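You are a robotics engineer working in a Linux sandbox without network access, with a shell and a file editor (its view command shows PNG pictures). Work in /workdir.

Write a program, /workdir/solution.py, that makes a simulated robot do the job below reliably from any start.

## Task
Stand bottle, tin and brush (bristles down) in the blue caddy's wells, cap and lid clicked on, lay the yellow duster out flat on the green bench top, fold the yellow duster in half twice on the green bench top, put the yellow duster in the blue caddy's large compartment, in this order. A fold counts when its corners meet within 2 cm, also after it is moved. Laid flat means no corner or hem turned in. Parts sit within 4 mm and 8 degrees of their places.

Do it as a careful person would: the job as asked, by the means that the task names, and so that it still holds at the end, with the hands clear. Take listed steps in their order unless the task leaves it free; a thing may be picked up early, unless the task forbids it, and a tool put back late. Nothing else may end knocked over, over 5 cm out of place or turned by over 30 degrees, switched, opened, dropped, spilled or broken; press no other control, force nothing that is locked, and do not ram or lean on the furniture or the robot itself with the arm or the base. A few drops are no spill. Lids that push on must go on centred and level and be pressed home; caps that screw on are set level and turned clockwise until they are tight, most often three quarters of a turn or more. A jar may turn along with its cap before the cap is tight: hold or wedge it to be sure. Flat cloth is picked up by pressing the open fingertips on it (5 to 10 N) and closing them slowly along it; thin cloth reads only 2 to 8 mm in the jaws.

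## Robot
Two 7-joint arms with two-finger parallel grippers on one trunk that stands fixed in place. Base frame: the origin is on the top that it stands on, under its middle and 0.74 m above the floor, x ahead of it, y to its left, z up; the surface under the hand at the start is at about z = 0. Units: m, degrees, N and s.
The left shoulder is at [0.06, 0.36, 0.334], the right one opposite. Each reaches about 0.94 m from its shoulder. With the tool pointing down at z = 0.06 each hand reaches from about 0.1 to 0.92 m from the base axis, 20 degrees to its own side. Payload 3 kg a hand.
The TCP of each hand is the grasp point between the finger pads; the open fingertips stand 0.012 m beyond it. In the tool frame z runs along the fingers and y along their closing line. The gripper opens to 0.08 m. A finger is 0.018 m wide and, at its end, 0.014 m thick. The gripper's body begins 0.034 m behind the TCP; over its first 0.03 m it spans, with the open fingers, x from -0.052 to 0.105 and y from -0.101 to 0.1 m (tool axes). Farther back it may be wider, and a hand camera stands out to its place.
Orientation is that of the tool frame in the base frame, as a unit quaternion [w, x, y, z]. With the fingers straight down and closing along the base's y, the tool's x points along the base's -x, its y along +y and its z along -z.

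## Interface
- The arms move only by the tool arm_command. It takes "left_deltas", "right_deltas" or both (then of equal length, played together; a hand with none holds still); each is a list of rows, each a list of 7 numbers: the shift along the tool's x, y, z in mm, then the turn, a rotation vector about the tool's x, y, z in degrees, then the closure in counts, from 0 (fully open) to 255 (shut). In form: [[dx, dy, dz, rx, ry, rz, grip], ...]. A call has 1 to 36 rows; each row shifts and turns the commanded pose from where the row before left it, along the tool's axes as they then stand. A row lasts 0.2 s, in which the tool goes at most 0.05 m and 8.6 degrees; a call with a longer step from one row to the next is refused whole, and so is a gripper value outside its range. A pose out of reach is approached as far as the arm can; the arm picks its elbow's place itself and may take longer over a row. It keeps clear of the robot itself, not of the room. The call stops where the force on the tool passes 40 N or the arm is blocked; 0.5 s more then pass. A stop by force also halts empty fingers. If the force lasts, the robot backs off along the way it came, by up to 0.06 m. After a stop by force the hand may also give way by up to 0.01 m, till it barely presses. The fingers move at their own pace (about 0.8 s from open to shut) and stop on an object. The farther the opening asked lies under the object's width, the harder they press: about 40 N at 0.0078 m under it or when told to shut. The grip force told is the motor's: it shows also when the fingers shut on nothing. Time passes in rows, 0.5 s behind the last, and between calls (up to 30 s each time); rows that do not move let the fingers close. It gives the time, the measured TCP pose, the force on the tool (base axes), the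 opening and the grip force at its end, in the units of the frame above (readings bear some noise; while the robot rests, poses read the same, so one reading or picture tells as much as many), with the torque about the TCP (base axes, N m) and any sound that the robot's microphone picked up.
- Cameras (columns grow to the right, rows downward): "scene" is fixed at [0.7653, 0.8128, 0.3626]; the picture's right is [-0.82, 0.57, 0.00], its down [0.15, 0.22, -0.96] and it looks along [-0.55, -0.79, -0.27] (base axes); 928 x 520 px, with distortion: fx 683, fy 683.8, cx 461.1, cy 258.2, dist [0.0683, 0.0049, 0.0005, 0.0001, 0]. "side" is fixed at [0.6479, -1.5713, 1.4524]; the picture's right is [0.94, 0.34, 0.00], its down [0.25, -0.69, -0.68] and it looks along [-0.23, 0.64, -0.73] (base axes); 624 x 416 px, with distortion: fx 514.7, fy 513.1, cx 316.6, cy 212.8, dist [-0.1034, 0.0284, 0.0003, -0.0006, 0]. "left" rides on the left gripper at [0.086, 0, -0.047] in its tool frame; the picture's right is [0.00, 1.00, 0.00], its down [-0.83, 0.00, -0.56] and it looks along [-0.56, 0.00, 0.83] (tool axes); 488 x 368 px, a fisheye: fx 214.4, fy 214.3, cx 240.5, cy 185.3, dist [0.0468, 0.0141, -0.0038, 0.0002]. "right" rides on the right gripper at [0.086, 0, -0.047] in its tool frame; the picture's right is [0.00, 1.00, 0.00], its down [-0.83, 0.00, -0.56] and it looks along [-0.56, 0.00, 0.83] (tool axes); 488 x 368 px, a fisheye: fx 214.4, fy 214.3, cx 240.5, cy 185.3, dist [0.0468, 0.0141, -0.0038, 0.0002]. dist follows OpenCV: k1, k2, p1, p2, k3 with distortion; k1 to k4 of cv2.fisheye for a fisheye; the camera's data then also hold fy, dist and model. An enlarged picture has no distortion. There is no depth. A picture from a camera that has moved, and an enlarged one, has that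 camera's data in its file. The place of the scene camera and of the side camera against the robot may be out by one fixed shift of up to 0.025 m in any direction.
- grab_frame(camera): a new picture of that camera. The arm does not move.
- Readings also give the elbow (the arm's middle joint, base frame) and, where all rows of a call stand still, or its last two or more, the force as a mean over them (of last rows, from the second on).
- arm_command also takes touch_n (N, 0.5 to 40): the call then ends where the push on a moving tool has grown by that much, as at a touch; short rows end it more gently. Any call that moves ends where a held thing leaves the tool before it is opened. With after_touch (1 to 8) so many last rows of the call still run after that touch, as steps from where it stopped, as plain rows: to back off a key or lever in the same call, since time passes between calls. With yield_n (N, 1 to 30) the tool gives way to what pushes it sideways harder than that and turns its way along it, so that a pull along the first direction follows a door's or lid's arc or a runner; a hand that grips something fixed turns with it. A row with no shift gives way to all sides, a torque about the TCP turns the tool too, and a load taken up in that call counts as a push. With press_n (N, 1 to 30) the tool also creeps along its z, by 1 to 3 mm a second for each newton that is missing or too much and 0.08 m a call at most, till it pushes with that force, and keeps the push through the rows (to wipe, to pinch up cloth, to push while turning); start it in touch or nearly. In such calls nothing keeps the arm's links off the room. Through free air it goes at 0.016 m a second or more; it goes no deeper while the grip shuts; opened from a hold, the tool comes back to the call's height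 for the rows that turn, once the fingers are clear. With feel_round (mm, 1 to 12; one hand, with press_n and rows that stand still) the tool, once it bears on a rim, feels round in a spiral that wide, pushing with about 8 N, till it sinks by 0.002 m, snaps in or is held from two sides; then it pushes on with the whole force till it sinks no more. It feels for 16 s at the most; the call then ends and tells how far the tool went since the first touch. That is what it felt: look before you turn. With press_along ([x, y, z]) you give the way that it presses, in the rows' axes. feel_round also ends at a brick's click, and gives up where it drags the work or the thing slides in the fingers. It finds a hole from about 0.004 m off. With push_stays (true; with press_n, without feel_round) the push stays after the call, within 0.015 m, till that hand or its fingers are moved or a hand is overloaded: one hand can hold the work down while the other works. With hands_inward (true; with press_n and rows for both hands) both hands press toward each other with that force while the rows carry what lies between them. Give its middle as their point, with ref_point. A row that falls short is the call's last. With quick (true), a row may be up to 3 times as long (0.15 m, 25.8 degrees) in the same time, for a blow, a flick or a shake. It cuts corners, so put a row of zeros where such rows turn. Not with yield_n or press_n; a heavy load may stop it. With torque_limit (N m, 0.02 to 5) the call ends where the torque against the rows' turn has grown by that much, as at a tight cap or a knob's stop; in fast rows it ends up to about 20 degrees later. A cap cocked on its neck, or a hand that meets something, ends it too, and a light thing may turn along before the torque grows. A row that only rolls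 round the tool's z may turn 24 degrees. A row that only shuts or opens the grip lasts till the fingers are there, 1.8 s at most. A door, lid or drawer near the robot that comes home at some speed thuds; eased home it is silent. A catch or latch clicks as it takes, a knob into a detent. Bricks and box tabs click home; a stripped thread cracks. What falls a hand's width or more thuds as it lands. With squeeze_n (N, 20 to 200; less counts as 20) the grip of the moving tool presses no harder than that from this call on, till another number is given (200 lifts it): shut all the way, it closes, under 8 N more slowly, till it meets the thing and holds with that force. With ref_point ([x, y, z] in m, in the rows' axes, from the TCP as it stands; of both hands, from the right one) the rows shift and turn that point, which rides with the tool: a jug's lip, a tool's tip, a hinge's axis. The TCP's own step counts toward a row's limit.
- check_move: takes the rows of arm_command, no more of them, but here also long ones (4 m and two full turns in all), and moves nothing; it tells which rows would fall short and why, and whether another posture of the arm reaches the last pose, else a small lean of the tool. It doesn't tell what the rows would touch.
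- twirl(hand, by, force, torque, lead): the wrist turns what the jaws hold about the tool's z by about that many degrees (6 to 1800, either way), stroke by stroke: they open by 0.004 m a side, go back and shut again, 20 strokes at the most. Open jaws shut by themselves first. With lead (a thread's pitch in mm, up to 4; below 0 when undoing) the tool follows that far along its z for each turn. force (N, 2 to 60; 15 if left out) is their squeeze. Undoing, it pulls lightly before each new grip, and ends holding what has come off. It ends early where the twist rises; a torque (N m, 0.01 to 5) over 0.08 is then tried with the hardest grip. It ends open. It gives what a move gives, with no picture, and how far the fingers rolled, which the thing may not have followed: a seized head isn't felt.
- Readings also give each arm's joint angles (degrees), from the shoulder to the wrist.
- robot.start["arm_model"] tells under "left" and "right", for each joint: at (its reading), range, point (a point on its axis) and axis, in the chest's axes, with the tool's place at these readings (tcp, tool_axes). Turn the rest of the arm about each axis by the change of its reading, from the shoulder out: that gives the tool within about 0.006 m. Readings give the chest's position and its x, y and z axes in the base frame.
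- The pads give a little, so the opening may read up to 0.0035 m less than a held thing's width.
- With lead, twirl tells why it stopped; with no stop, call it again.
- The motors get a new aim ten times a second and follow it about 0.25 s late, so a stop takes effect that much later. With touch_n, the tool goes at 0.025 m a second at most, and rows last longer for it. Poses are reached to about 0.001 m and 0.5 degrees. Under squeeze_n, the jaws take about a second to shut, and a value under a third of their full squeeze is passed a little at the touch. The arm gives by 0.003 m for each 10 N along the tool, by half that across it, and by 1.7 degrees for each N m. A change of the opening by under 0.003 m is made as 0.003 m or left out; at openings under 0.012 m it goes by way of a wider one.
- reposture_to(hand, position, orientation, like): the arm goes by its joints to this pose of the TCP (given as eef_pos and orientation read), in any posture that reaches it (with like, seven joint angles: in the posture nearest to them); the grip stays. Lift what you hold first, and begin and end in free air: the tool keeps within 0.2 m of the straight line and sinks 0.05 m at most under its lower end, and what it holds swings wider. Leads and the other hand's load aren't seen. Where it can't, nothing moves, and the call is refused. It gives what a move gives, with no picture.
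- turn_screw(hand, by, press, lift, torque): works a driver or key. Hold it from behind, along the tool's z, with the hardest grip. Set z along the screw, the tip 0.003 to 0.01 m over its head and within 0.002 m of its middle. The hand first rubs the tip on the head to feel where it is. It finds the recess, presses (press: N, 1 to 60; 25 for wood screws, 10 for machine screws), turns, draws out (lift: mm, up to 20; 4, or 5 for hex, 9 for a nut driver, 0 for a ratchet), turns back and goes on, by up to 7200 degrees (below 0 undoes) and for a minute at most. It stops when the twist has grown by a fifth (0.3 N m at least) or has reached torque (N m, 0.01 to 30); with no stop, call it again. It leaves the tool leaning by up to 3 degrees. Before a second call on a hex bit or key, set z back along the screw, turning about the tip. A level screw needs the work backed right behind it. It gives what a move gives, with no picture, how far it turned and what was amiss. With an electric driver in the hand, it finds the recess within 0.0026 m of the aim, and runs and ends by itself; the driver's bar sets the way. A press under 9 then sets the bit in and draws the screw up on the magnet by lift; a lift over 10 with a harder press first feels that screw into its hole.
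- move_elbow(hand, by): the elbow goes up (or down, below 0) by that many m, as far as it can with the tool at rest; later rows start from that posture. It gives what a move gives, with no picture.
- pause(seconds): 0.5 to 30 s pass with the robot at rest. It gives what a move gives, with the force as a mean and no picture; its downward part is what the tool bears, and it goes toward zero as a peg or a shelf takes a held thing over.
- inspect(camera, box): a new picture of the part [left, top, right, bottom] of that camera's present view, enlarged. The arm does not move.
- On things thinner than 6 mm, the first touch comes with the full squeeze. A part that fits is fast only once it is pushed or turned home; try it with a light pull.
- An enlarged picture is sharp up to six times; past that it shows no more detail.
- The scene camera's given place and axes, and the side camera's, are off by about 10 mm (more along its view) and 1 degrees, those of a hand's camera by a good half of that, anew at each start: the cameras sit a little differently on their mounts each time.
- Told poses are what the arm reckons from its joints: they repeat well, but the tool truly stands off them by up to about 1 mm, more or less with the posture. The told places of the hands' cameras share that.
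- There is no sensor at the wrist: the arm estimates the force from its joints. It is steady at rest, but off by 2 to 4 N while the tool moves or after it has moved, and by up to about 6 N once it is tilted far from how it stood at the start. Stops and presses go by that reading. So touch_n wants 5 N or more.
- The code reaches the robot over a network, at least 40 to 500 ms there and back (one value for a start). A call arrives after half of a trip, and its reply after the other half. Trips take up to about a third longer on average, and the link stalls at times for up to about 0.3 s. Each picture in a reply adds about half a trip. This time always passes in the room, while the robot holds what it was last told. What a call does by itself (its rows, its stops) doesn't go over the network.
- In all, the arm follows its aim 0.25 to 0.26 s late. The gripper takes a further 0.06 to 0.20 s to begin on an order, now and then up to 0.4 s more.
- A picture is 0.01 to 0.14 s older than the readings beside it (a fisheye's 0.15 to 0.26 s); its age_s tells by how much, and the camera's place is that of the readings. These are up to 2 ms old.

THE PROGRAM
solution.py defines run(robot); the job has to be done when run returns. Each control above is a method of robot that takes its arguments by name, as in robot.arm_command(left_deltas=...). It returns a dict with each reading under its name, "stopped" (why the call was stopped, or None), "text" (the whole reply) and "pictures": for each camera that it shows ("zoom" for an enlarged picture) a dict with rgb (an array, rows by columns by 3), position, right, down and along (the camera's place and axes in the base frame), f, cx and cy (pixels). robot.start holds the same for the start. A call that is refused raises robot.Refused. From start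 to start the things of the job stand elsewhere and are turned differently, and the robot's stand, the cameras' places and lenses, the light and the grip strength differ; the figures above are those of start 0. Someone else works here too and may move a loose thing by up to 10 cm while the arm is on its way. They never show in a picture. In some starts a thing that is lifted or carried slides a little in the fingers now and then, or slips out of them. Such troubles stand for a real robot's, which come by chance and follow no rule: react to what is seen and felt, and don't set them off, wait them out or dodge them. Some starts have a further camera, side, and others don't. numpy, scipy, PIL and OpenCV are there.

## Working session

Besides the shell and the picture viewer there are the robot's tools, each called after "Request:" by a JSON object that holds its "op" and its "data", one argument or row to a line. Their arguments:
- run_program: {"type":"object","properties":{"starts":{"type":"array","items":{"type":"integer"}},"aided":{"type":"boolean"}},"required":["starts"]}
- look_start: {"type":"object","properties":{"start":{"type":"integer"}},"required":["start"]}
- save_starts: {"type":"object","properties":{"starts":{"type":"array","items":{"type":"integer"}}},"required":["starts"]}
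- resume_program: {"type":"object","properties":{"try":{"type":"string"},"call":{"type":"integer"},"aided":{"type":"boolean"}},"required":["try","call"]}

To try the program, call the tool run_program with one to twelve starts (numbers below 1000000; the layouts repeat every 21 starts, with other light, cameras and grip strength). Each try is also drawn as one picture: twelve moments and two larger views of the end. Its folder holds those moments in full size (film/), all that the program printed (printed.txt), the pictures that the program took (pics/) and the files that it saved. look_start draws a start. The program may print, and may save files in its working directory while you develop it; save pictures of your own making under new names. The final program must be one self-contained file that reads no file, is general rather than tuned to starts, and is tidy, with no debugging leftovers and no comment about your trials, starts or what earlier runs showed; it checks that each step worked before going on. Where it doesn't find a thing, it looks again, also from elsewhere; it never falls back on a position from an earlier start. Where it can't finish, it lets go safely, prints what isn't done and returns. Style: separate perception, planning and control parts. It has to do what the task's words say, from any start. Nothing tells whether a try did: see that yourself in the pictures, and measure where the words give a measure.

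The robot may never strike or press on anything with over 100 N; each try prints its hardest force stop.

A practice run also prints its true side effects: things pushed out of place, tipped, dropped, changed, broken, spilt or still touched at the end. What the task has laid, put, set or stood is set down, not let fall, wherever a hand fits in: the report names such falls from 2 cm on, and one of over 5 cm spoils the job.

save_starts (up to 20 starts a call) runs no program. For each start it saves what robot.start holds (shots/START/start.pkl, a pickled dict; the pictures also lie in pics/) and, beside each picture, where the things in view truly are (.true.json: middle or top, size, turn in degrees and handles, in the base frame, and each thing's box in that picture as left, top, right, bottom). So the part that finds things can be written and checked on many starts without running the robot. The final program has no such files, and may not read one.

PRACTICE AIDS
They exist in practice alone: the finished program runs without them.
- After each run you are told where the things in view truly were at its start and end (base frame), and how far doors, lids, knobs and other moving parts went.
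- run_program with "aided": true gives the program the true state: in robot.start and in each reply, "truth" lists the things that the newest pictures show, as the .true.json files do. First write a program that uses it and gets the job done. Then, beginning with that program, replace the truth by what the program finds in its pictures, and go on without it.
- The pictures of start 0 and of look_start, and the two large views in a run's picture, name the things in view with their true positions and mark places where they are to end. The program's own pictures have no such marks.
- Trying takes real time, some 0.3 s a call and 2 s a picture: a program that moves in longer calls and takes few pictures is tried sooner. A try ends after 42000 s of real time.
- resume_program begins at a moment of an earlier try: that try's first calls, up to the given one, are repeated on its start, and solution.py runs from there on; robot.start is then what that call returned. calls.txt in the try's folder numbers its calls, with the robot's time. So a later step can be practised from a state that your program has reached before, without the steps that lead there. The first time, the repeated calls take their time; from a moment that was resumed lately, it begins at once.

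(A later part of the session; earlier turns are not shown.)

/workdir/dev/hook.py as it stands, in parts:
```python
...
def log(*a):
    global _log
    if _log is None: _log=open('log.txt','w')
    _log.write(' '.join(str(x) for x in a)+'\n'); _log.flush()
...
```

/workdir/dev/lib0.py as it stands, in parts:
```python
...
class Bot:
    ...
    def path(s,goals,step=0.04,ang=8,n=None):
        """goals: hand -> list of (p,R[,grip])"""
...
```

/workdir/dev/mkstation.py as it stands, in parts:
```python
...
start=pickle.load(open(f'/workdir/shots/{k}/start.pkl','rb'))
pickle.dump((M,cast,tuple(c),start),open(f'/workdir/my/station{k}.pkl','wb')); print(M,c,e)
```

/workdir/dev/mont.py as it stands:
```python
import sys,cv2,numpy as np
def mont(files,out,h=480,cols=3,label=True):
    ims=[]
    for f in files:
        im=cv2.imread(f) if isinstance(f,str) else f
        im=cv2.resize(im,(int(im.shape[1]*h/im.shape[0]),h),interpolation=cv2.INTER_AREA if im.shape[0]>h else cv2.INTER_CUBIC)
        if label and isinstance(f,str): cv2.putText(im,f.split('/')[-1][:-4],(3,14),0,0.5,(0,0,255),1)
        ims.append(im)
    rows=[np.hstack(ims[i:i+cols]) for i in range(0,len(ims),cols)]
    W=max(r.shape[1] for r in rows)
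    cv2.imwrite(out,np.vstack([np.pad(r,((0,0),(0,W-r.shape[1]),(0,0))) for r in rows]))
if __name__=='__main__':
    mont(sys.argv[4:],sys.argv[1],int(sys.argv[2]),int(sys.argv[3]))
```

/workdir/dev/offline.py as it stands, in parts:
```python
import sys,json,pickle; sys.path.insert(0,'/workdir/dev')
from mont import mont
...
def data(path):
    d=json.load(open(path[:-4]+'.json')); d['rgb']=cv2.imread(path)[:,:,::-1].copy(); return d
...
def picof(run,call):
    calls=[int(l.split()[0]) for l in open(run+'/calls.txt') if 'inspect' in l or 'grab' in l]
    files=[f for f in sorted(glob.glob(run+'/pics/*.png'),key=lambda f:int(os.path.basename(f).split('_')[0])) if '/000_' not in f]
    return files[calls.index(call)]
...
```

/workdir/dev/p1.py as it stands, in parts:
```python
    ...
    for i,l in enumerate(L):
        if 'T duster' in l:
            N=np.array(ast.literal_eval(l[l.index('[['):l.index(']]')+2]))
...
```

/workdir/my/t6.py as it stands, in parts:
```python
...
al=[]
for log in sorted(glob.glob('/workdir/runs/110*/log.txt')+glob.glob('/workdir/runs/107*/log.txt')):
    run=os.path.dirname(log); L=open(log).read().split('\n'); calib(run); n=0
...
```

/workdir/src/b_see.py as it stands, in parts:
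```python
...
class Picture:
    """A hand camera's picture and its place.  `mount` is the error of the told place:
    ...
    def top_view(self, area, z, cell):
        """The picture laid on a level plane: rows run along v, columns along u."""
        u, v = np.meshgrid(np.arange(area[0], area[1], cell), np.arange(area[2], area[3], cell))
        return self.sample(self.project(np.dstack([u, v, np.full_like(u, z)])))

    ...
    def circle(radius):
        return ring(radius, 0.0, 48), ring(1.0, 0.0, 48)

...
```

Request:
{"op": "run_program", "data": {
  "starts": [0,1,2,3,4,5,6,7,8,9,10,11],
  "aided": true
}}

```text
start 0: the program ran to its end; ended at 224 s after 100 calls; force stops 0; side effects: none; picture: runs/113_start0/film.png
truly, at the start (base frame, m): spray bottle middle [0.041, 0.16, 0.051], turned 134.0 degrees; polish tin middle [0.127, 0.194, 0.025], turned 134.0 degrees; grille brush middle [0.231, 0.296, 0.025], turned 134.0 degrees; teal cap middle [0.098, 0.116, 0.02], turned 134.0 degrees; red lid middle [0.184, 0.25, 0.014], turned 134.0 degrees; yellow duster middle [0.354, -0.015, 0.019], its own corners [[0.332, -0.123, 0.001], [0.287, -0.022, 0.001], [0.302, -0.011, 0.013], [0.46, -0.025, 0.001]], 25% lying open; green bench top top [0.248, -0.177, 0.0], turned 135.0 degrees; blue caddy's large compartment top [0.636, -0.24, 0.004], turned 135.0 degrees; blue caddy middle [0.608, -0.269, 0.013], turned 135.0 degrees
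truly, at the end (base frame, m): spray bottle middle [0.041, 0.16, 0.051], turned 134.0 degrees; polish tin middle [0.127, 0.194, 0.025], turned 134.0 degrees; grille brush middle [0.231, 0.296, 0.025], turned 134.0 degrees; teal cap middle [0.098, 0.116, 0.02], turned 134.0 degrees; red lid middle [0.184, 0.25, 0.014], turned 134.0 degrees; yellow duster middle [0.356, -0.121, 0.011], its own corners [[0.421, -0.173, 0.002], [0.512, -0.095, 0.001], [0.236, -0.026, 0.005], [0.317, -0.02, 0.001]], 41% lying open; green bench top top [0.248, -0.177, 0.0], turned 135.0 degrees; blue caddy's large compartment top [0.636, -0.24, 0.004], turned 135.0 degrees; care kit board middle [0.148, 0.215, 0.004], turned 134.0 degrees; blue caddy middle [0.608, -0.269, 0.013], turned 135.0 degrees
stuck too many spreads

start 1: the program ran to its end; ended at 261 s after 148 calls; force stops 0; side effects: none; picture: runs/113_start1/film.png
truly, at the start (base frame, m): spray bottle middle [0.016, 0.139, 0.051], turned 134.0 degrees; polish tin middle [0.102, 0.173, 0.025], turned 134.0 degrees; grille brush middle [0.207, 0.274, 0.025], turned 134.0 degrees; teal cap middle [0.073, 0.095, 0.02], turned 134.0 degrees; red lid middle [0.16, 0.228, 0.014], turned 134.0 degrees; yellow duster middle [0.354, -0.015, 0.019], its own corners [[0.332, -0.123, 0.001], [0.287, -0.022, 0.001], [0.302, -0.011, 0.013], [0.46, -0.025, 0.001]], 25% lying open; green bench top top [0.247, -0.177, 0.0], turned 135.0 degrees; blue caddy's large compartment top [0.636, -0.24, 0.004], turned 135.0 degrees; blue caddy middle [0.608, -0.269, 0.013], turned 135.0 degrees
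truly, at the end (base frame, m): spray bottle middle [0.016, 0.139, 0.051], turned 134.0 degrees; polish tin middle [0.102, 0.173, 0.025], turned 134.0 degrees; grille brush middle [0.207, 0.274, 0.025], turned 134.0 degrees; teal cap middle [0.073, 0.095, 0.02], turned 134.0 degrees; red lid middle [0.16, 0.228, 0.014], turned 134.0 degrees; yellow duster middle [0.471, 0.025, 0.011], its own corners [[0.609, -0.05, 0.001], [0.437, -0.082, 0.001], [0.477, 0.074, 0.016], [0.363, 0.031, 0.001]], 33% lying open; green bench top top [0.247, -0.177, 0.0], turned 135.0 degrees; blue caddy's large compartment top [0.636, -0.24, 0.004], turned 135.0 degrees; care kit board middle [0.124, 0.194, 0.004], turned 134.0 degrees
stuck too many spreads

start 2: the program ran to its end; ended at 227 s after 135 calls; force stops 1, the hardest at 40 N; side effects: none; picture: runs/113_start2/film.png
truly, at the start (base frame, m): spray bottle middle [0.033, 0.173, 0.051], turned 128.0 degrees; polish tin middle [0.122, 0.198, 0.025], turned 128.0 degrees; grille brush middle [0.236, 0.289, 0.025], turned 128.0 degrees; teal cap middle [0.085, 0.124, 0.02], turned 128.0 degrees; red lid middle [0.184, 0.248, 0.014], turned 128.0 degrees; yellow duster middle [0.354, -0.015, 0.019], its own corners [[0.332, -0.123, 0.001], [0.287, -0.022, 0.001], [0.302, -0.011, 0.013], [0.46, -0.025, 0.001]], 25% lying open; green bench top top [0.248, -0.177, 0.0], turned 135.0 degrees; blue caddy's large compartment top [0.636, -0.24, 0.004], turned 135.0 degrees; blue caddy middle [0.608, -0.269, 0.013], turned 135.0 degrees
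truly, at the end (base frame, m): spray bottle middle [0.033, 0.173, 0.051], turned 128.0 degrees; polish tin middle [0.122, 0.198, 0.025], turned 128.0 degrees; grille brush middle [0.236, 0.289, 0.025], turned 128.0 degrees; teal cap middle [0.085, 0.124, 0.02], turned 128.0 degrees; red lid middle [0.184, 0.248, 0.014], turned 128.0 degrees; yellow duster middle [0.371, -0.139, 0.01], its own corners [[0.266, -0.209, 0.001], [0.342, -0.131, 0.007], [0.395, -0.18, 0.001], [0.501, -0.213, 0.001]], 35% lying open; green bench top top [0.248, -0.177, 0.0], turned 135.0 degrees; blue caddy's large compartment top [0.636, -0.24, 0.004], turned 135.0 degrees; care kit board middle [0.145, 0.217, 0.004], turned 128.0 degrees; blue caddy middle [0.608, -0.269, 0.013], turned 135.0 degrees
stuck too many spreads

start 3: the program ran to its end; ended at 324 s after 164 calls; force stops 0; side effects: none; picture: runs/113_start3/film.png
truly, at the start (base frame, m): spray bottle middle [0.015, 0.152, 0.051], turned 131.0 degrees; polish tin middle [0.102, 0.181, 0.025], turned 131.0 degrees; grille brush middle [0.212, 0.277, 0.025], turned 131.0 degrees; teal cap middle [0.069, 0.105, 0.02], turned 131.0 degrees; red lid middle [0.162, 0.234, 0.014], turned 131.0 degrees; yellow duster middle [0.354, -0.015, 0.019], its own corners [[0.332, -0.123, 0.001], [0.287, -0.022, 0.001], [0.302, -0.011, 0.013], [0.46, -0.025, 0.001]], 25% lying open; green bench top top [0.248, -0.177, 0.0], turned 135.0 degrees; blue caddy's large compartment top [0.636, -0.24, 0.004], turned 135.0 degrees; blue caddy middle [0.608, -0.269, 0.013], turned 135.0 degrees
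truly, at the end (base frame, m): spray bottle middle [0.015, 0.152, 0.051], turned 131.0 degrees; polish tin middle [0.102, 0.181, 0.025], turned 131.0 degrees; grille brush middle [0.212, 0.277, 0.025], turned 131.0 degrees; teal cap middle [0.069, 0.105, 0.02], turned 131.0 degrees; red lid middle [0.162, 0.234, 0.014], turned 131.0 degrees; yellow duster middle [0.5, 0.034, 0.013], its own corners [[0.619, -0.051, 0.015], [0.51, -0.085, 0.001], [0.413, 0.153, 0.001], [0.411, 0.115, 0.007]], 31% lying open; green bench top top [0.248, -0.177, 0.0], turned 135.0 degrees; blue caddy's large compartment top [0.636, -0.24, 0.004], turned 135.0 degrees; care kit board middle [0.125, 0.201, 0.004], turned 131.0 degrees
stuck too many spreads

start 4: the program ran to its end; ended at 363 s after 190 calls; force stops 0; side effects: none; picture: runs/113_start4/film.png
truly, at the start (base frame, m): spray bottle middle [0.025, 0.18, 0.051], turned 133.0 degrees; polish tin middle [0.111, 0.212, 0.025], turned 133.0 degrees; grille brush middle [0.219, 0.311, 0.025], turned 133.0 degrees; teal cap middle [0.081, 0.135, 0.02], turned 133.0 degrees; red lid middle [0.17, 0.267, 0.014], turned 133.0 degrees; yellow duster middle [0.354, -0.015, 0.019], its own corners [[0.332, -0.123, 0.001], [0.287, -0.022, 0.001], [0.302, -0.011, 0.013], [0.46, -0.025, 0.001]], 25% lying open; green bench top top [0.248, -0.177, 0.0], turned 135.0 degrees; blue caddy's large compartment top [0.636, -0.24, 0.004], turned 135.0 degrees; blue caddy middle [0.608, -0.269, 0.013], turned 135.0 degrees
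truly, at the end (base frame, m): spray bottle middle [0.025, 0.18, 0.051], turned 133.0 degrees; polish tin middle [0.111, 0.212, 0.025], turned 133.0 degrees; grille brush middle [0.219, 0.311, 0.025], turned 133.0 degrees; teal cap middle [0.081, 0.135, 0.02], turned 133.0 degrees; red lid middle [0.17, 0.267, 0.014], turned 133.0 degrees; yellow duster middle [0.635, -0.243, 0.008], its own corners [[0.538, -0.217, 0.01], [0.543, -0.225, 0.015], [0.539, -0.22, 0.005], [0.539, -0.22, 0.01]], 26% lying open; green bench top top [0.248, -0.177, 0.0], turned 135.0 degrees; blue caddy's large compartment top [0.636, -0.24, 0.004], turned 135.0 degrees; blue caddy middle [0.608, -0.269, 0.013], turned 135.0 degrees; care kit board middle [0.133, 0.233, 0.004], turned 133.0 degrees
reopened once 3
stowed True

start 5: the program ran to its end; ended at 286 s after 139 calls; force stops 1, the hardest at 43 N; side effects: none; picture: runs/113_start5/film.png
truly, at the start (base frame, m): spray bottle middle [0.027, 0.168, 0.051], turned 130.0 degrees; polish tin middle [0.115, 0.195, 0.025], turned 130.0 degrees; grille brush middle [0.227, 0.289, 0.025], turned 130.0 degrees; teal cap middle [0.08, 0.12, 0.02], turned 130.0 degrees; red lid middle [0.176, 0.246, 0.014], turned 130.0 degrees; yellow duster middle [0.354, -0.015, 0.019], its own corners [[0.332, -0.123, 0.001], [0.287, -0.022, 0.001], [0.302, -0.011, 0.013], [0.46, -0.025, 0.001]], 25% lying open; green bench top top [0.248, -0.177, 0.0], turned 135.0 degrees; blue caddy's large compartment top [0.636, -0.24, 0.004], turned 135.0 degrees; blue caddy middle [0.608, -0.269, 0.013], turned 135.0 degrees
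truly, at the end (base frame, m): spray bottle middle [0.027, 0.168, 0.051], turned 130.0 degrees; polish tin middle [0.115, 0.195, 0.025], turned 130.0 degrees; grille brush middle [0.227, 0.289, 0.025], turned 130.0 degrees; teal cap middle [0.08, 0.12, 0.02], turned 130.0 degrees; red lid middle [0.176, 0.246, 0.014], turned 130.0 degrees; yellow duster middle [0.352, -0.14, 0.015], its own corners [[0.32, -0.05, 0.001], [0.319, -0.086, 0.001], [0.452, -0.088, 0.001], [0.35, -0.108, 0.005]], 23% lying open; green bench top top [0.248, -0.177, 0.0], turned 135.0 degrees; blue caddy's large compartment top [0.636, -0.24, 0.004], turned 135.0 degrees; care kit board middle [0.138, 0.215, 0.004], turned 130.0 degrees; blue caddy middle [0.608, -0.269, 0.013], turned 135.0 degrees
stuck too many spreads

start 6: the program ran to its end; ended at 272 s after 134 calls; force stops 0; side effects: none; picture: runs/113_start6/film.png
truly, at the start (base frame, m): spray bottle middle [0.029, 0.164, 0.051], turned 136.0 degrees; polish tin middle [0.114, 0.201, 0.025], turned 136.0 degrees; grille brush middle [0.216, 0.305, 0.025], turned 136.0 degrees; teal cap middle [0.087, 0.122, 0.02], turned 136.0 degrees; red lid middle [0.17, 0.258, 0.014], turned 136.0 degrees; yellow duster middle [0.354, -0.015, 0.019], its own corners [[0.332, -0.123, 0.001], [0.287, -0.022, 0.001], [0.302, -0.011, 0.013], [0.46, -0.025, 0.001]], 25% lying open; green bench top top [0.248, -0.177, 0.0], turned 135.0 degrees; blue caddy's large compartment top [0.636, -0.24, 0.004], turned 135.0 degrees; blue caddy middle [0.608, -0.269, 0.013], turned 135.0 degrees
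truly, at the end (base frame, m): spray bottle middle [0.029, 0.164, 0.051], turned 136.0 degrees; polish tin middle [0.114, 0.201, 0.025], turned 136.0 degrees; grille brush middle [0.216, 0.305, 0.025], turned 136.0 degrees; teal cap middle [0.087, 0.122, 0.02], turned 136.0 degrees; red lid middle [0.17, 0.258, 0.014], turned 136.0 degrees; yellow duster middle [0.637, -0.251, 0.008], its own corners [[0.545, -0.234, 0.017], [0.539, -0.225, 0.009], [0.539, -0.226, 0.007], [0.54, -0.229, 0.006]], 27% lying open; green bench top top [0.248, -0.177, 0.0], turned 135.0 degrees; blue caddy's large compartment top [0.636, -0.24, 0.004], turned 135.0 degrees; blue caddy middle [0.608, -0.269, 0.013], turned 135.0 degrees; care kit board middle [0.135, 0.222, 0.004], turned 136.0 degrees
reopened once 1
stowed True

start 7: the program ran to its end; ended at 284 s after 159 calls; force stops 0; side effects: none; picture: runs/113_start7/film.png
truly, at the start (base frame, m): spray bottle middle [0.016, 0.148, 0.051], turned 136.0 degrees; polish tin middle [0.1, 0.184, 0.025], turned 136.0 degrees; grille brush middle [0.203, 0.288, 0.025], turned 136.0 degrees; teal cap middle [0.074, 0.106, 0.02], turned 136.0 degrees; red lid middle [0.156, 0.241, 0.014], turned 136.0 degrees; yellow duster middle [0.354, -0.015, 0.019], its own corners [[0.332, -0.123, 0.001], [0.287, -0.022, 0.001], [0.302, -0.011, 0.013], [0.46, -0.025, 0.001]], 25% lying open; green bench top top [0.247, -0.177, 0.0], turned 135.0 degrees; blue caddy's large compartment top [0.636, -0.24, 0.004], turned 135.0 degrees; blue caddy middle [0.608, -0.269, 0.013], turned 135.0 degrees
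truly, at the end (base frame, m): spray bottle middle [0.016, 0.148, 0.051], turned 136.0 degrees; polish tin middle [0.1, 0.184, 0.025], turned 136.0 degrees; grille brush middle [0.203, 0.288, 0.025], turned 136.0 degrees; teal cap middle [0.074, 0.106, 0.02], turned 136.0 degrees; red lid middle [0.156, 0.241, 0.014], turned 136.0 degrees; yellow duster middle [0.641, -0.243, 0.008], its own corners [[0.545, -0.208, 0.014], [0.551, -0.22, 0.018], [0.546, -0.211, 0.005], [0.548, -0.211, 0.008]], 27% lying open; green bench top top [0.247, -0.177, 0.0], turned 135.0 degrees; blue caddy's large compartment top [0.636, -0.24, 0.004], turned 135.0 degrees; blue caddy middle [0.608, -0.269, 0.013], turned 135.0 degrees; care kit board middle [0.121, 0.206, 0.004], turned 136.0 degrees
reopened once 3
stowed True

start 8: the program ran to its end; ended at 221 s after 92 calls; force stops 0; side effects: none; picture: runs/113_start8/film.png
truly, at the start (base frame, m): spray bottle middle [0.05, 0.149, 0.051], turned 134.0 degrees; polish tin middle [0.136, 0.182, 0.025], turned 134.0 degrees; grille brush middle [0.241, 0.283, 0.025], turned 134.0 degrees; teal cap middle [0.106, 0.105, 0.02], turned 134.0 degrees; red lid middle [0.194, 0.238, 0.014], turned 134.0 degrees; yellow duster middle [0.354, -0.015, 0.019], its own corners [[0.332, -0.123, 0.001], [0.287, -0.022, 0.001], [0.302, -0.011, 0.013], [0.46, -0.025, 0.001]], 25% lying open; green bench top top [0.247, -0.177, 0.0], turned 135.0 degrees; blue caddy's large compartment top [0.636, -0.24, 0.004], turned 135.0 degrees; blue caddy middle [0.608, -0.269, 0.013], turned 135.0 degrees; care kit board middle [0.157, 0.203, 0.004], turned 134.0 degrees; side rail middle [0.476, -0.167, -0.172], turned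 -45.0 degrees
truly, at the end (base frame, m): spray bottle middle [0.05, 0.149, 0.051], turned 134.0 degrees; polish tin middle [0.136, 0.182, 0.025], turned 134.0 degrees; grille brush middle [0.241, 0.283, 0.025], turned 134.0 degrees; teal cap middle [0.106, 0.105, 0.02], turned 134.0 degrees; red lid middle [0.194, 0.238, 0.014], turned 134.0 degrees; yellow duster middle [0.404, -0.066, 0.005], its own corners [[0.605, -0.045, 0.002], [0.441, 0.09, 0.005], [0.208, -0.079, 0.011], [0.393, -0.235, 0.02]], 82% lying open; green bench top top [0.247, -0.177, 0.0], turned 135.0 degrees; blue caddy's large compartment top [0.636, -0.24, 0.004], turned 135.0 degrees; care kit board middle [0.157, 0.203, 0.004], turned 134.0 degrees
truly, parts that move: brown postal box left front ear turns from 90 (shut) to 0 (open) degrees: -0 at the start, -0 to -0 on the way, -0 at the end
stuck too many spreads

start 9: the program ran to its end; ended at 230 s after 129 calls; force stops 0; side effects: none; picture: runs/113_start9/film.png
truly, at the start (base frame, m): spray bottle middle [0.017, 0.141, 0.051], turned 139.0 degrees; polish tin middle [0.1, 0.182, 0.025], turned 139.0 degrees; grille brush middle [0.196, 0.292, 0.025], turned 139.0 degrees; teal cap middle [0.077, 0.102, 0.02], turned 139.0 degrees; red lid middle [0.153, 0.242, 0.014], turned 139.0 degrees; yellow duster middle [0.354, -0.015, 0.019], its own corners [[0.332, -0.123, 0.001], [0.287, -0.022, 0.001], [0.302, -0.011, 0.013], [0.46, -0.025, 0.001]], 25% lying open; green bench top top [0.248, -0.177, 0.0], turned 135.0 degrees; blue caddy's large compartment top [0.636, -0.24, 0.004], turned 135.0 degrees; blue caddy middle [0.608, -0.269, 0.013], turned 135.0 degrees
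truly, at the end (base frame, m): spray bottle middle [0.017, 0.141, 0.051], turned 139.0 degrees; polish tin middle [0.1, 0.182, 0.025], turned 139.0 degrees; grille brush middle [0.196, 0.292, 0.025], turned 139.0 degrees; teal cap middle [0.077, 0.102, 0.02], turned 139.0 degrees; red lid middle [0.153, 0.242, 0.014], turned 139.0 degrees; yellow duster middle [0.475, -0.004, 0.004], its own corners [[0.53, -0.172, 0.002], [0.547, -0.121, 0.006], [0.352, 0.085, 0.01], [0.304, 0.012, 0.01]], 59% lying open; green bench top top [0.248, -0.177, 0.0], turned 135.0 degrees; blue caddy's large compartment top [0.636, -0.24, 0.004], turned 135.0 degrees; care kit board middle [0.12, 0.205, 0.004], turned 139.0 degrees
stuck too many spreads

start 10: the program ran to its end; ended at 301 s after 162 calls; force stops 0; side effects: none; picture: runs/113_start10/film.png
truly, at the start (base frame, m): spray bottle middle [0.02, 0.147, 0.051], turned 135.0 degrees; polish tin middle [0.105, 0.183, 0.025], turned 135.0 degrees; grille brush middle [0.208, 0.286, 0.025], turned 135.0 degrees; teal cap middle [0.078, 0.104, 0.02], turned 135.0 degrees; red lid middle [0.161, 0.239, 0.014], turned 135.0 degrees; yellow duster middle [0.354, -0.015, 0.019], its own corners [[0.332, -0.123, 0.001], [0.287, -0.022, 0.001], [0.302, -0.011, 0.013], [0.46, -0.025, 0.001]], 25% lying open; green bench top top [0.248, -0.177, 0.0], turned 135.0 degrees; blue caddy's large compartment top [0.636, -0.24, 0.004], turned 135.0 degrees; blue caddy middle [0.608, -0.269, 0.013], turned 135.0 degrees
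truly, at the end (base frame, m): spray bottle middle [0.02, 0.147, 0.051], turned 135.0 degrees; polish tin middle [0.105, 0.183, 0.025], turned 135.0 degrees; grille brush middle [0.208, 0.286, 0.025], turned 135.0 degrees; teal cap middle [0.078, 0.104, 0.02], turned 135.0 degrees; red lid middle [0.161, 0.239, 0.014], turned 135.0 degrees; yellow duster middle [0.468, 0.003, 0.013], its own corners [[0.421, 0.15, 0.002], [0.398, -0.066, 0.014], [0.618, -0.037, 0.01], [0.417, 0.011, 0.013]], 25% lying open; green bench top top [0.248, -0.177, 0.0], turned 135.0 degrees; blue caddy's large compartment top [0.636, -0.24, 0.004], turned 135.0 degrees; care kit board middle [0.126, 0.204, 0.004], turned 135.0 degrees
stuck too many spreads

start 11: the program ran to its end; ended at 287 s after 155 calls; force stops 2, the hardest at 40 N; side effects: none; picture: runs/113_start11/film.png
truly, at the start (base frame, m): spray bottle middle [0.005, 0.155, 0.051], turned 130.0 degrees; polish tin middle [0.092, 0.184, 0.025], turned 130.0 degrees; grille brush middle [0.204, 0.278, 0.025], turned 130.0 degrees; teal cap middle [0.058, 0.108, 0.02], turned 130.0 degrees; red lid middle [0.153, 0.235, 0.014], turned 130.0 degrees; yellow duster middle [0.354, -0.015, 0.019], its own corners [[0.332, -0.123, 0.001], [0.287, -0.022, 0.001], [0.302, -0.011, 0.013], [0.46, -0.025, 0.001]], 25% lying open; green bench top top [0.248, -0.177, 0.0], turned 135.0 degrees; blue caddy's large compartment top [0.636, -0.24, 0.004], turned 135.0 degrees; blue caddy middle [0.608, -0.269, 0.013], turned 135.0 degrees
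truly, at the end (base frame, m): spray bottle middle [0.005, 0.155, 0.051], turned 130.0 degrees; polish tin middle [0.092, 0.184, 0.025], turned 130.0 degrees; grille brush middle [0.204, 0.278, 0.025], turned 130.0 degrees; teal cap middle [0.058, 0.108, 0.02], turned 130.0 degrees; red lid middle [0.153, 0.235, 0.014], turned 130.0 degrees; yellow duster middle [0.39, -0.021, 0.014], its own corners [[0.533, 0.026, 0.007], [0.426, -0.017, 0.002], [0.274, -0.128, 0.001], [0.409, 0.016, 0.001]], 29% lying open; green bench top top [0.248, -0.177, 0.0], turned 135.0 degrees; blue caddy's large compartment top [0.636, -0.24, 0.004], turned 135.0 degrees; care kit board middle [0.115, 0.203, 0.004], turned 130.0 degrees
stuck too many spreads
```

```bash
cd /workdir; cat > dev/seq.py <<'EOF'
# seq.py OUT RUN:k,k,... [first] : top views of every look of hooked cloth runs, true corners marked
import sys,re; sys.path.insert(0,'/workdir/dev')
from offline import *
from multiprocessing import Pool
out=sys.argv[1]; rn,ks=sys.argv[2].split(':'); first=int(sys.argv[3]) if len(sys.argv)>3 else 0; N=int(sys.argv[4]) if len(sys.argv)>4 else 10
def f(k):
    run=f'/workdir/runs/{rn}_start{k}'; M,cast=pickle.load(open(f'/workdir/my/station{k}.pkl','rb'))[:2]
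    ims=[]; last=None; tag=''; C=None
    for l in open(run+'/log.txt'):
        m=re.match(r'  #(\d+) inspect',l)
        if m: last=int(m.group(1))
        if 'T duster' in l: C=np.array(eval(l[l.index('[['):l.index(']]')+2]))
        m=re.match(r'>> (spread|slide|fold_once|fold_again|stow|\w+_step)',l)
        if m: tag+=m.group(1)[:6]+' '
        if l.startswith('<< take') and 'False' in l: tag+='MISS '
        if 'STOP' in l: tag+='! '
        if l.startswith('   QUAD'):
            q=Picture(data(picof(run,last)),M,cast); s=.0028
            im=q.top_view((.08,.60,-.02,.48),0,s)[::-1,:,::-1].astype(np.uint8).copy()
            if C is not None:
                for i,c in enumerate(C): cv2.circle(im,(int((c[0]-.08)/s),int((.48-c[1])/s)),3,((0,0,255),(255,0,0),(255,0,255),(255,255,255))[i],-1)
            cv2.putText(im,f'{k}:{last} {tag}',(2,12),0,.38,(255,255,255),1); ims.append(im); tag=''
    ims=ims[first:first+N]
    return np.hstack(ims+[ims[0]*0]*(N-len(ims)))
with Pool(8) as P: cv2.imwrite(out,np.vstack(P.map(f,ks.split(','))))
EOF
python dev/seq.py my/m1.png 113:1,3,6,7,9,10 2; python dev/seq.py my/m2.png 113:0,4,8,2,5,11 1
```

```text
(no output)
```

View /workdir/my/m1.png

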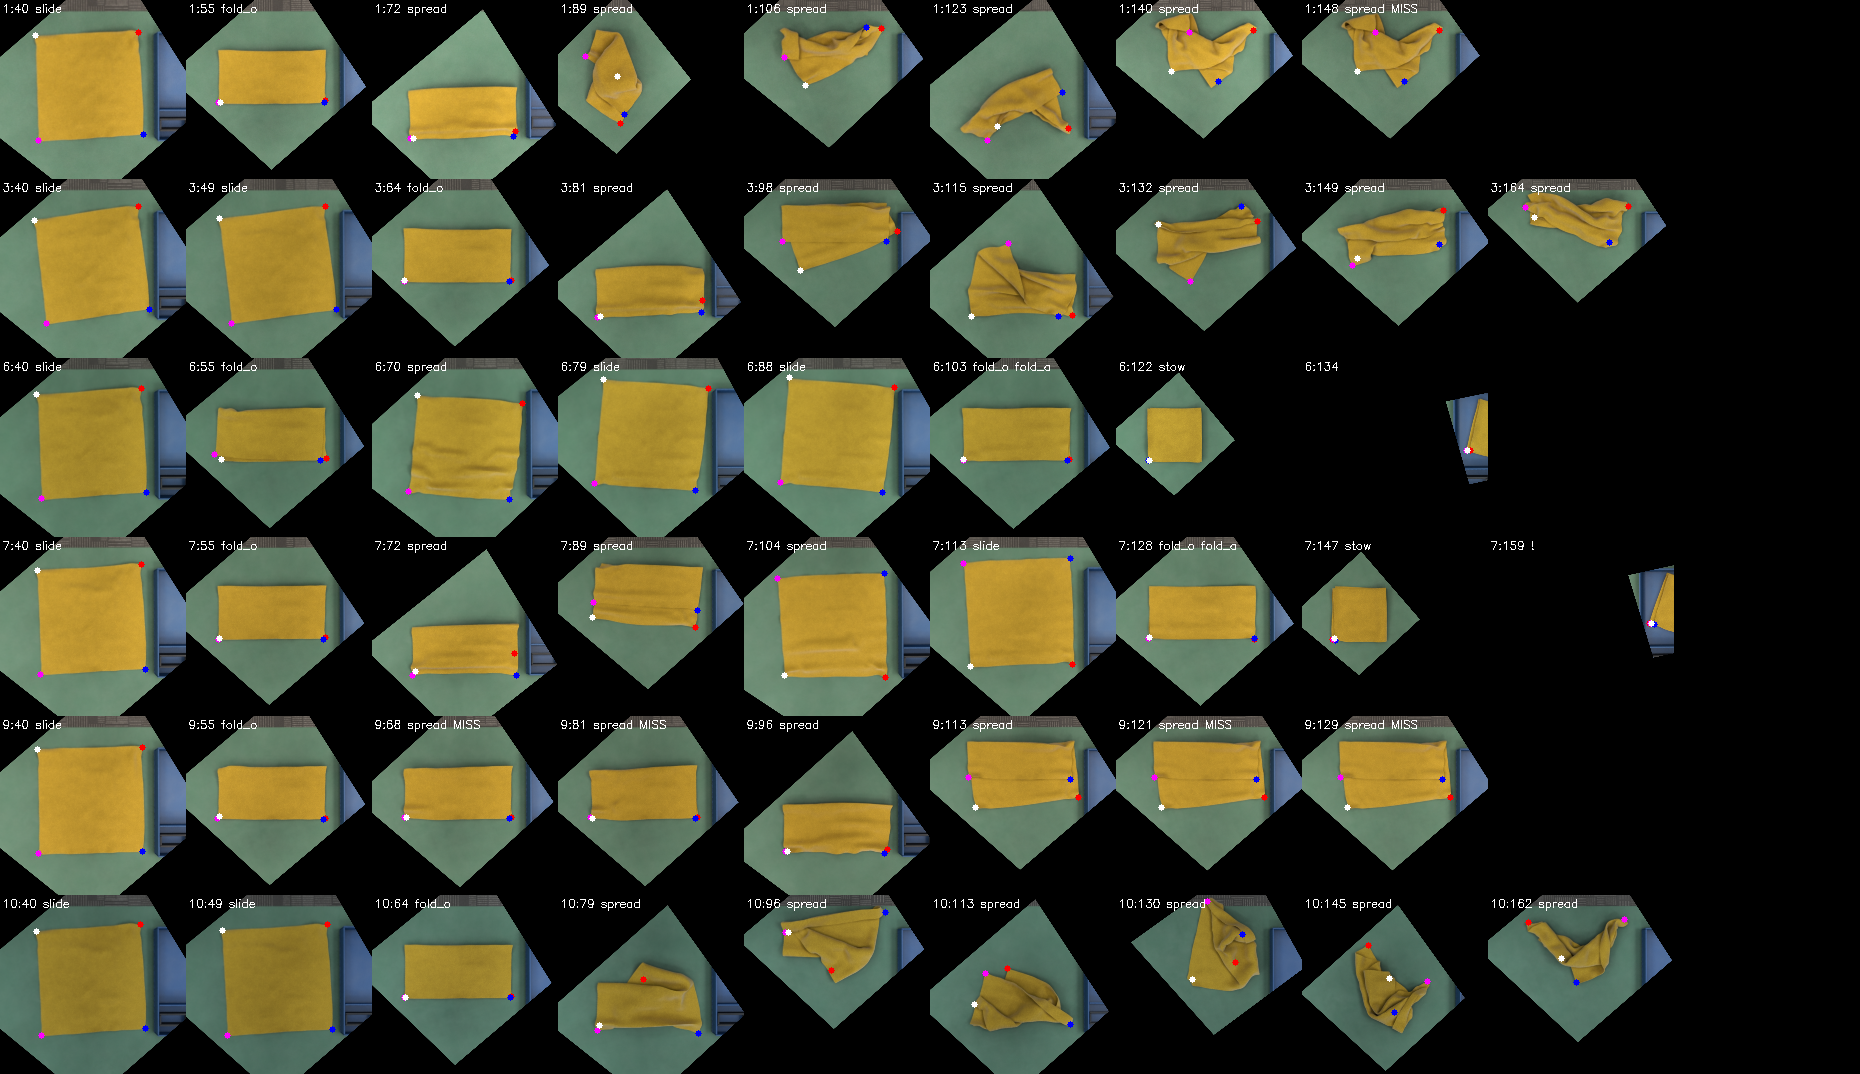

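View /workdir/my/m2.png

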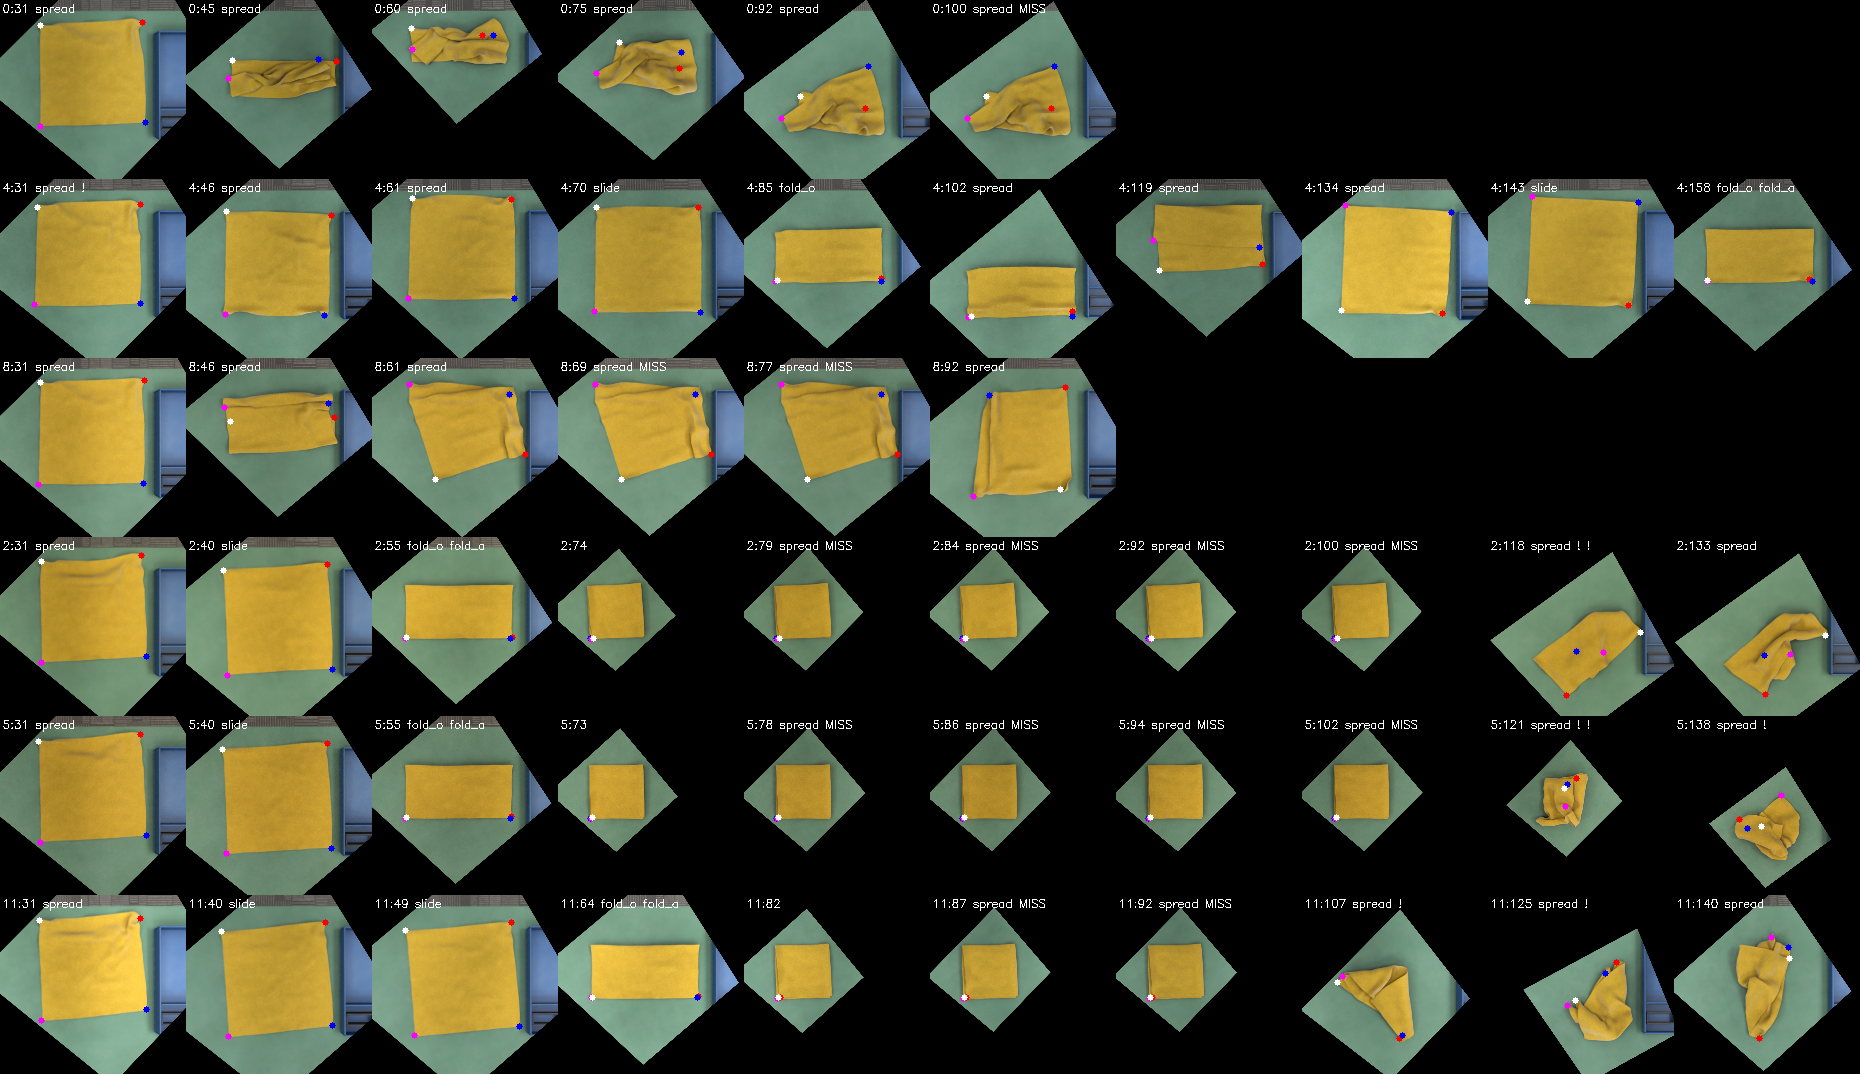

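```bash
cd /workdir; for k in 0 8; do echo == $k; awk '/#31 inspect/,/#46 inspect/' runs/113_start$k/log.txt | grep -v "^      T\|grab_frame" | cut -c1-190 | head -34; done; echo == 9; awk '/#113 inspect/,/#121 inspect/' runs/113_start9/log.txt | grep -v "^      T\|grab_frame" | cut -c1-190 | head -24
```

```text
== 0
  #31 inspect
   C  [[478, 416, 1], [486, 136, 1], [192, 127, 1], [192, 408, 1]] open 0.95 top 0.015
   QUAD [[0.193, 0.129], [0.484, 0.138], [0.474, 0.416], [0.19, 0.407]] sides [291. 278. 284. 279.] dent 12 skew 4
>> spread (., ([0.3343 0.125 ], -90, ((0.2900, 0.3300), (0.2800, 0.2850), (0.2350, 0.2250), (0.1000, 0.0800), (0.0370, 0.0250), (0.0000, 0.0165)), 0, {left:0, right:-5}), 0)
>> take (., {right:(0.4430, 0.1485, 0.0179, 181.8123, 15, 0.0000, 0.0500), left:(0.2324, 0.1418, 0.0167, 1.8123, 5, 0.0000, 0.0500)})
  #32 t65.8 w317 swing r [0.4825 0.1498 0.1401] [-178.3   15.     0.3] F [-3.  2.  2.] gap 0.08 gf 0 q [-16  -3  34 158 -33  21 -88]
  #33 t69.0 w327 swing l [0.1918 0.1411 0.1396] [ 1.9  5.  -0.1] F [-2. -1. -1.] gap 0.0339 gf 0 q [ 75   3  -9 147   4  35  19]
  #34 t70.5 w332 l [0.2334 0.1414 0.0607] [1.8 5.  0. ] F [ 1. -0. -2.] gap 0.0499 gf 0 q [ 72  20  -7 139  10  26  13]
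  #34 t70.5 w332 r [0.4429 0.1474 0.0592] [-177.9   15.    -0.3] F [-2. -0.  0.] gap 0.0499 gf 0 q [-12  15  30 153 -72  21 -51]
   = duster_is_gone [] False
  #36 t72.4 w341 l [0.2317 0.1415 0.0165] [1.9 5.  0. ] F [-1. -3. -1.] gap 0.0499 gf 0 q [ 70  27  -5 137  12  21  12]
  #36 t72.4 w341 r [0.4435 0.1489 0.0187] [-178.4   15.     0.2] F [-2.  0.  1.] gap 0.0499 gf 0 q [ -9  24  25 148 -86  22 -39]
  #37 t81.0 w416 l [0.2327 0.1418 0.0143] [ 1.7  4.7 -0.1] F [-0.  0.  7.] gap 0.0143 gf 1 q [ 70  28  -5 137  11  20  12]
  #37 t81.0 w416 r [0.4449 0.1496 0.0156] [-178.3   15.     0.5] F [-2.  2.  7.] gap 0.0144 gf 1 q [ -9  24  24 147 -87  22 -38]
  #38 t82.4 w430 l [0.2326 0.1408 0.0144] [ 1.7  4.6 -0.1] F [-1. -2.  5.] gap 0.0032 gf 6 q [ 70  28  -5 137  11  20  12]
  #38 t82.4 w430 r [0.4445 0.1486 0.0158] [-178.2   15.     0.1] F [-1.  2.  2.] gap 0.0024 gf 40 q [ -8  24  25 148 -86  22 -39]
<< take  True
  #39 t85.8 w457 l [0.2309 0.2316 0.2333] [1.2 4.5 0.1] F [ 1. -1.  0.] gap 0.0029 gf 4 q [ 65  -7 -12 141  -1  50  10]
  #39 t85.8 w457 r [0.4436 0.2486 0.2614] [-179.1   11.5   -0.3] F [-2. -0. -0.] gap 0.0024 gf 40 q [ 35  -7  -5 138 -16  46 -95]
     * left hand out of reach, approached as far as the a : row 7 (row 7: the arm would meet the other arm; short by 0.03 m and 0.0 degrees)
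  #40 t89.4 w489 l [0.23   0.237  0.2247] [1.2 4.5 0.1] F [-0. -1. -1.] gap 0.0029 gf 5 q [ 65  -6 -12 142  -1  48   9]
  #40 t89.4 w489 r [0.4434 0.261  0.2378] [-179.1   11.6   -0.1] F [-4.  1. -1.] gap 0.0024 gf 40 q [126 -68 -80 131 -77  90 -57]
     * left hand out of reach, approached as far as the a : row 1 (row 1: the arm would meet the other arm; short by 0.013 m and 0.0 degrees)
  #41 t91.3 w503 l [0.234  0.2374 0.2698] [1.2 4.4 0.2] F [-2. -1. -2.] gap 0.0339 gf 0 q [ 64 -10 -12 139  -2  56  10]
  #41 t91.3 w503 r [0.4348 0.2607 0.2814] [-179.1   11.5   -0.2] F [-2.  2.  1.] gap 0.0343 gf 0 q [126 -67 -74 129 -72  93 -58]
<< spread  False
STAGE forced second pass done
  #42 t94.3 w510 swing l [0.0997 0.5401 0.2202] [-35.3   0.    0.2] F [ 2. -2.  1.] gap 0.0339 gf 0 q [  2 -16   5 155   2  42 -75]
  #43 t96.2 w515 r [0.2947 0.3215 0.326 ] [130.6  19.9   0.1] F [-3. -1. -1.] gap 0.08 gf 0 q [159 -49 -87 104 -51 103  -4]
  #45 inspect
   C  [[500, 308, 1], [450, 314, 2], [199, 261, 9], [209, 311, 1]] open 0.33 top 0.04
   QUAD [[0.206, 0.213], [0.498, 0.24], [0.497, 0.308], [0.208, 0.31]] sides [294.  68. 289.  97.] dent 21 skew 9
>> spread (., ([0.3343 0.395 ], 90, ((0.2900, 0.3300), (0.2800, 0.2850), (0.2350, 0.2250), (0.1000, 0.0800), (0.0370, 0.0250), (0.0000, 0.0165)), 0, {left:0, right:-5}), 0)
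>> take (., {right:(0.4574, 0.2964, 0.0160, 179.6353, 0, 0.0000, 0.0500), left:(0.2481, 0.2977, 0.0167, -0.3647, 5, 0.0000, 0.0500)})
== 8
  #31 inspect
   C  [[484, 417, 1], [481, 130, 1], [187, 127, 1], [193, 411, 1]] open 0.97 top 0.014
   QUAD [[0.188, 0.129], [0.479, 0.133], [0.481, 0.416], [0.193, 0.41]] sides [291. 284. 288. 280.] dent 7 skew 12
>> spread (., ([0.3346 0.125 ], -90, ((0.2900, 0.3300), (0.2800, 0.2850), (0.2350, 0.2250), (0.1000, 0.0800), (0.0370, 0.0250), (0.0000, 0.0165)), 0, {left:0, right:-5}), 0)
>> take (., {right:(0.4383, 0.1437, 0.0179, 180.5958, 15, 0.0000, 0.0500), left:(0.2280, 0.1415, 0.0167, 0.5958, 5, 0.0000, 0.0500)})
  #32 t70.5 w309 swing r [0.4781 0.1438 0.1395] [-179.6   15.1   -0.1] F [-0.  1. -1.] gap 0.0801 gf 0 q [ -8  -4  26 158 -34  22 -86]
  #33 t74.0 w319 swing l [0.1882 0.1408 0.1396] [0.6 4.9 0.1] F [-0.  0. -0.] gap 0.0344 gf 0 q [ 64   3   2 148   3  34  19]
  #34 t76.0 w324 l [0.2276 0.1426 0.06  ] [ 0.5  5.  -0.1] F [-1.  0.  0.] gap 0.0504 gf 0 q [ 62  20   2 140   2  25  17]
  #34 t76.0 w324 r [0.438  0.1431 0.0595] [-179.1   15.1    0.1] F [1. 2. 0.] gap 0.0501 gf 0 q [ -5  13  23 154 -71  19 -50]
   = duster_is_gone [] False
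  #36 t78.5 w334 l [0.2285 0.1406 0.0172] [ 0.5  5.1 -0.1] F [-1. -0.  0.] gap 0.0504 gf 0 q [ 62  27   2 138   2  20  18]
  #36 t78.5 w334 r [0.4385 0.1445 0.0188] [-179.7   15.     0.2] F [-0.  2.  1.] gap 0.0501 gf 0 q [ -2  22  19 149 -84  20 -38]
  #37 t84.6 w381 l [0.2285 0.1416 0.0143] [ 0.9  4.7 -0.1] F [-0.  3.  8.] gap 0.0137 gf 1 q [ 62  27   2 138   2  19  18]
  #37 t84.6 w381 r [0.44   0.1457 0.0152] [-179.6   14.9    0.4] F [0. 2. 9.] gap 0.0137 gf 1 q [ -2  23  19 148 -85  20 -37]
  #38 t86.4 w394 l [0.2283 0.141  0.0143] [ 1.   4.8 -0.2] F [1. 1. 5.] gap 0.0045 gf 3 q [ 62  27   2 138   2  19  18]
  #38 t86.4 w394 r [0.4396 0.145  0.0155] [-179.7   14.6    0.2] F [-1.  1.  5.] gap 0.0039 gf 8 q [ -2  23  19 148 -84  20 -38]
<< take  True
  #39 t90.1 w423 l [0.2285 0.2352 0.2424] [0.5 4.7 0.1] F [ 0.  0. -0.] gap 0.0025 gf 28 q [ 54  -8  -1 141   1  51   8]
  #39 t90.1 w423 r [0.4392 0.2464 0.2605] [-179.6   11.3   -0.1] F [ 1.  1. -2.] gap 0.0028 gf 5 q [ 28  -7   2 139 -15  46 -95]
     * left hand out of reach, approached as far as the a : row 7 (row 7: the arm would meet the other arm; short by 0.02 m and 0.0 degrees)
  #40 t93.4 w455 l [0.2301 0.355  0.0308] [0.7 4.6 0.2] F [-0. -0.  0.] gap 0.0025 gf 28 q [ 45  23  -6 143   6  20 -11]
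  #40 t93.4 w455 r [0.4412 0.3655 0.03  ] [-179.6   11.3   -0.1] F [ 1.  2. -1.] gap 0.0028 gf 4 q [ 33  36  -2 116 -23  27 -83]
  #41 t95.8 w468 l [0.2341 0.3551 0.0756] [0.7 4.7 0.1] F [-1.  0. -1.] gap 0.0344 gf 0 q [ 46  16  -8 143   4  26  -9]
  #41 t95.8 w468 r [0.4316 0.3653 0.0735] [-179.5   11.5   -0.1] F [-0.  1. -2.] gap 0.0339 gf 0 q [ 33  30   0 118 -22  31 -83]
<< spread  False
STAGE forced second pass done
  #42 t97.2 w473 l [0.2034 0.3543 0.159 ] [ 0.5  4.5 -0. ] F [-1.  0.  1.] gap 0.0344 gf 0 q [ 46  -2  -9 149  -1  37  -6]
  #42 t97.2 w473 r [0.4617 0.3656 0.1607] [-179.5   11.3   -0.1] F [-1.  0. -1.] gap 0.0339 gf 0 q [ 29  21   2 118 -19  40 -90]
  #43 t100.1 w479 swing l [0.0997 0.5398 0.2194] [-35.1  -0.   -0.2] F [-1.  0.  0.] gap 0.0344 gf 0 q [  2 -16   5 155   2  41 -74]
  #44 t102.4 w485 r [0.2942 0.3216 0.3253] [130.5  20.4   0.2] F [-0.  1. -2.] gap 0.0801 gf 0 q [ 44   8   6 108 -13  82 -32]
  #46 inspect
== 9
  #113 inspect
   C  [[496, 253, 2], [472, 301, 6], [189, 309, 10], [206, 223, 10]] open 0.59 top 0.027
   QUAD [[0.205, 0.221], [0.495, 0.254], [0.481, 0.409], [0.185, 0.406]] sides [292. 156. 296. 187.] dent 9 skew -12
>> spread (., ([0.3341 0.125 ], -90, ((0.2900, 0.3300), (0.2800, 0.2850), (0.2350, 0.2250), (0.1000, 0.0800), (0.0370, 0.0250), (0.0000, 0.0165)), 0, {left:0, right:-5}), 0)
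>> take (., {right:(0.4543, 0.2612, 0.0160, 186.4602, 0, 0.0000, 0.0500), left:(0.2438, 0.2374, 0.0167, 6.4602, 5, 0.0000, 0.0500)})
  #114 t206.7 w1175 swing r [0.4937 0.2654 0.1395] [-173.5   -0.1   -0. ] F [0. 1. 0.] gap 0.08 gf 0 q [  28   13   -5  134    2   33 -121]
  #115 t209.5 w1183 swing l [0.2041 0.2324 0.14  ] [ 6.2  5.  -0.2] F [ 0.  3. -0.] gap 0.034 gf 0 q [ 44   2  10 149   1  34  14]
  #116 t210.5 w1185 l [0.2417 0.237  0.0654] [6.7 5.1 0.2] F [ 1.  2. -1.] gap 0.0501 gf 0 q [ 49  18   3 142   1  26  13]
  #116 t210.5 w1185 r [0.455  0.2618 0.06  ] [-173.6   -0.1   -0. ] F [-0.  0.  0.] gap 0.0499 gf 0 q [  30   22   -3  136    3   21 -117]
     * left hand out of reach, approached as far as the a : row 2 (row 2: the arm would meet the other arm; short by 0.006 m and 0.0 degrees)
<< take  False
<< spread  False
  #117 t211.5 w1188 l [0.2109 0.2338 0.16  ] [6.7 4.7 0.1] F [ 1.  2. -1.] gap 0.0501 gf 0 q [ 48  -1   5 148   2  37  13]
  #117 t211.5 w1188 r [0.4842 0.2646 0.1605] [-173.4    0.1    0.1] F [ 0.  1. -0.] gap 0.0499 gf 0 q [  28   10   -4  135    1   35 -119]
  #118 t214.4 w1194 swing l [0.0997 0.5407 0.2198] [-35.2  -0.1   0.3] F [ 2.  2. -1.] gap 0.0501 gf 0 q [  2 -16   5 154   2  42 -75]
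  #119 t216.4 w1200 r [0.2924 0.3685 0.326 ] [130.9  20.1  -0. ] F [0. 0. 0.] gap 0.08 gf 0 q [ 47  16   3  96 -13  84 -33]
  #121 inspect
```

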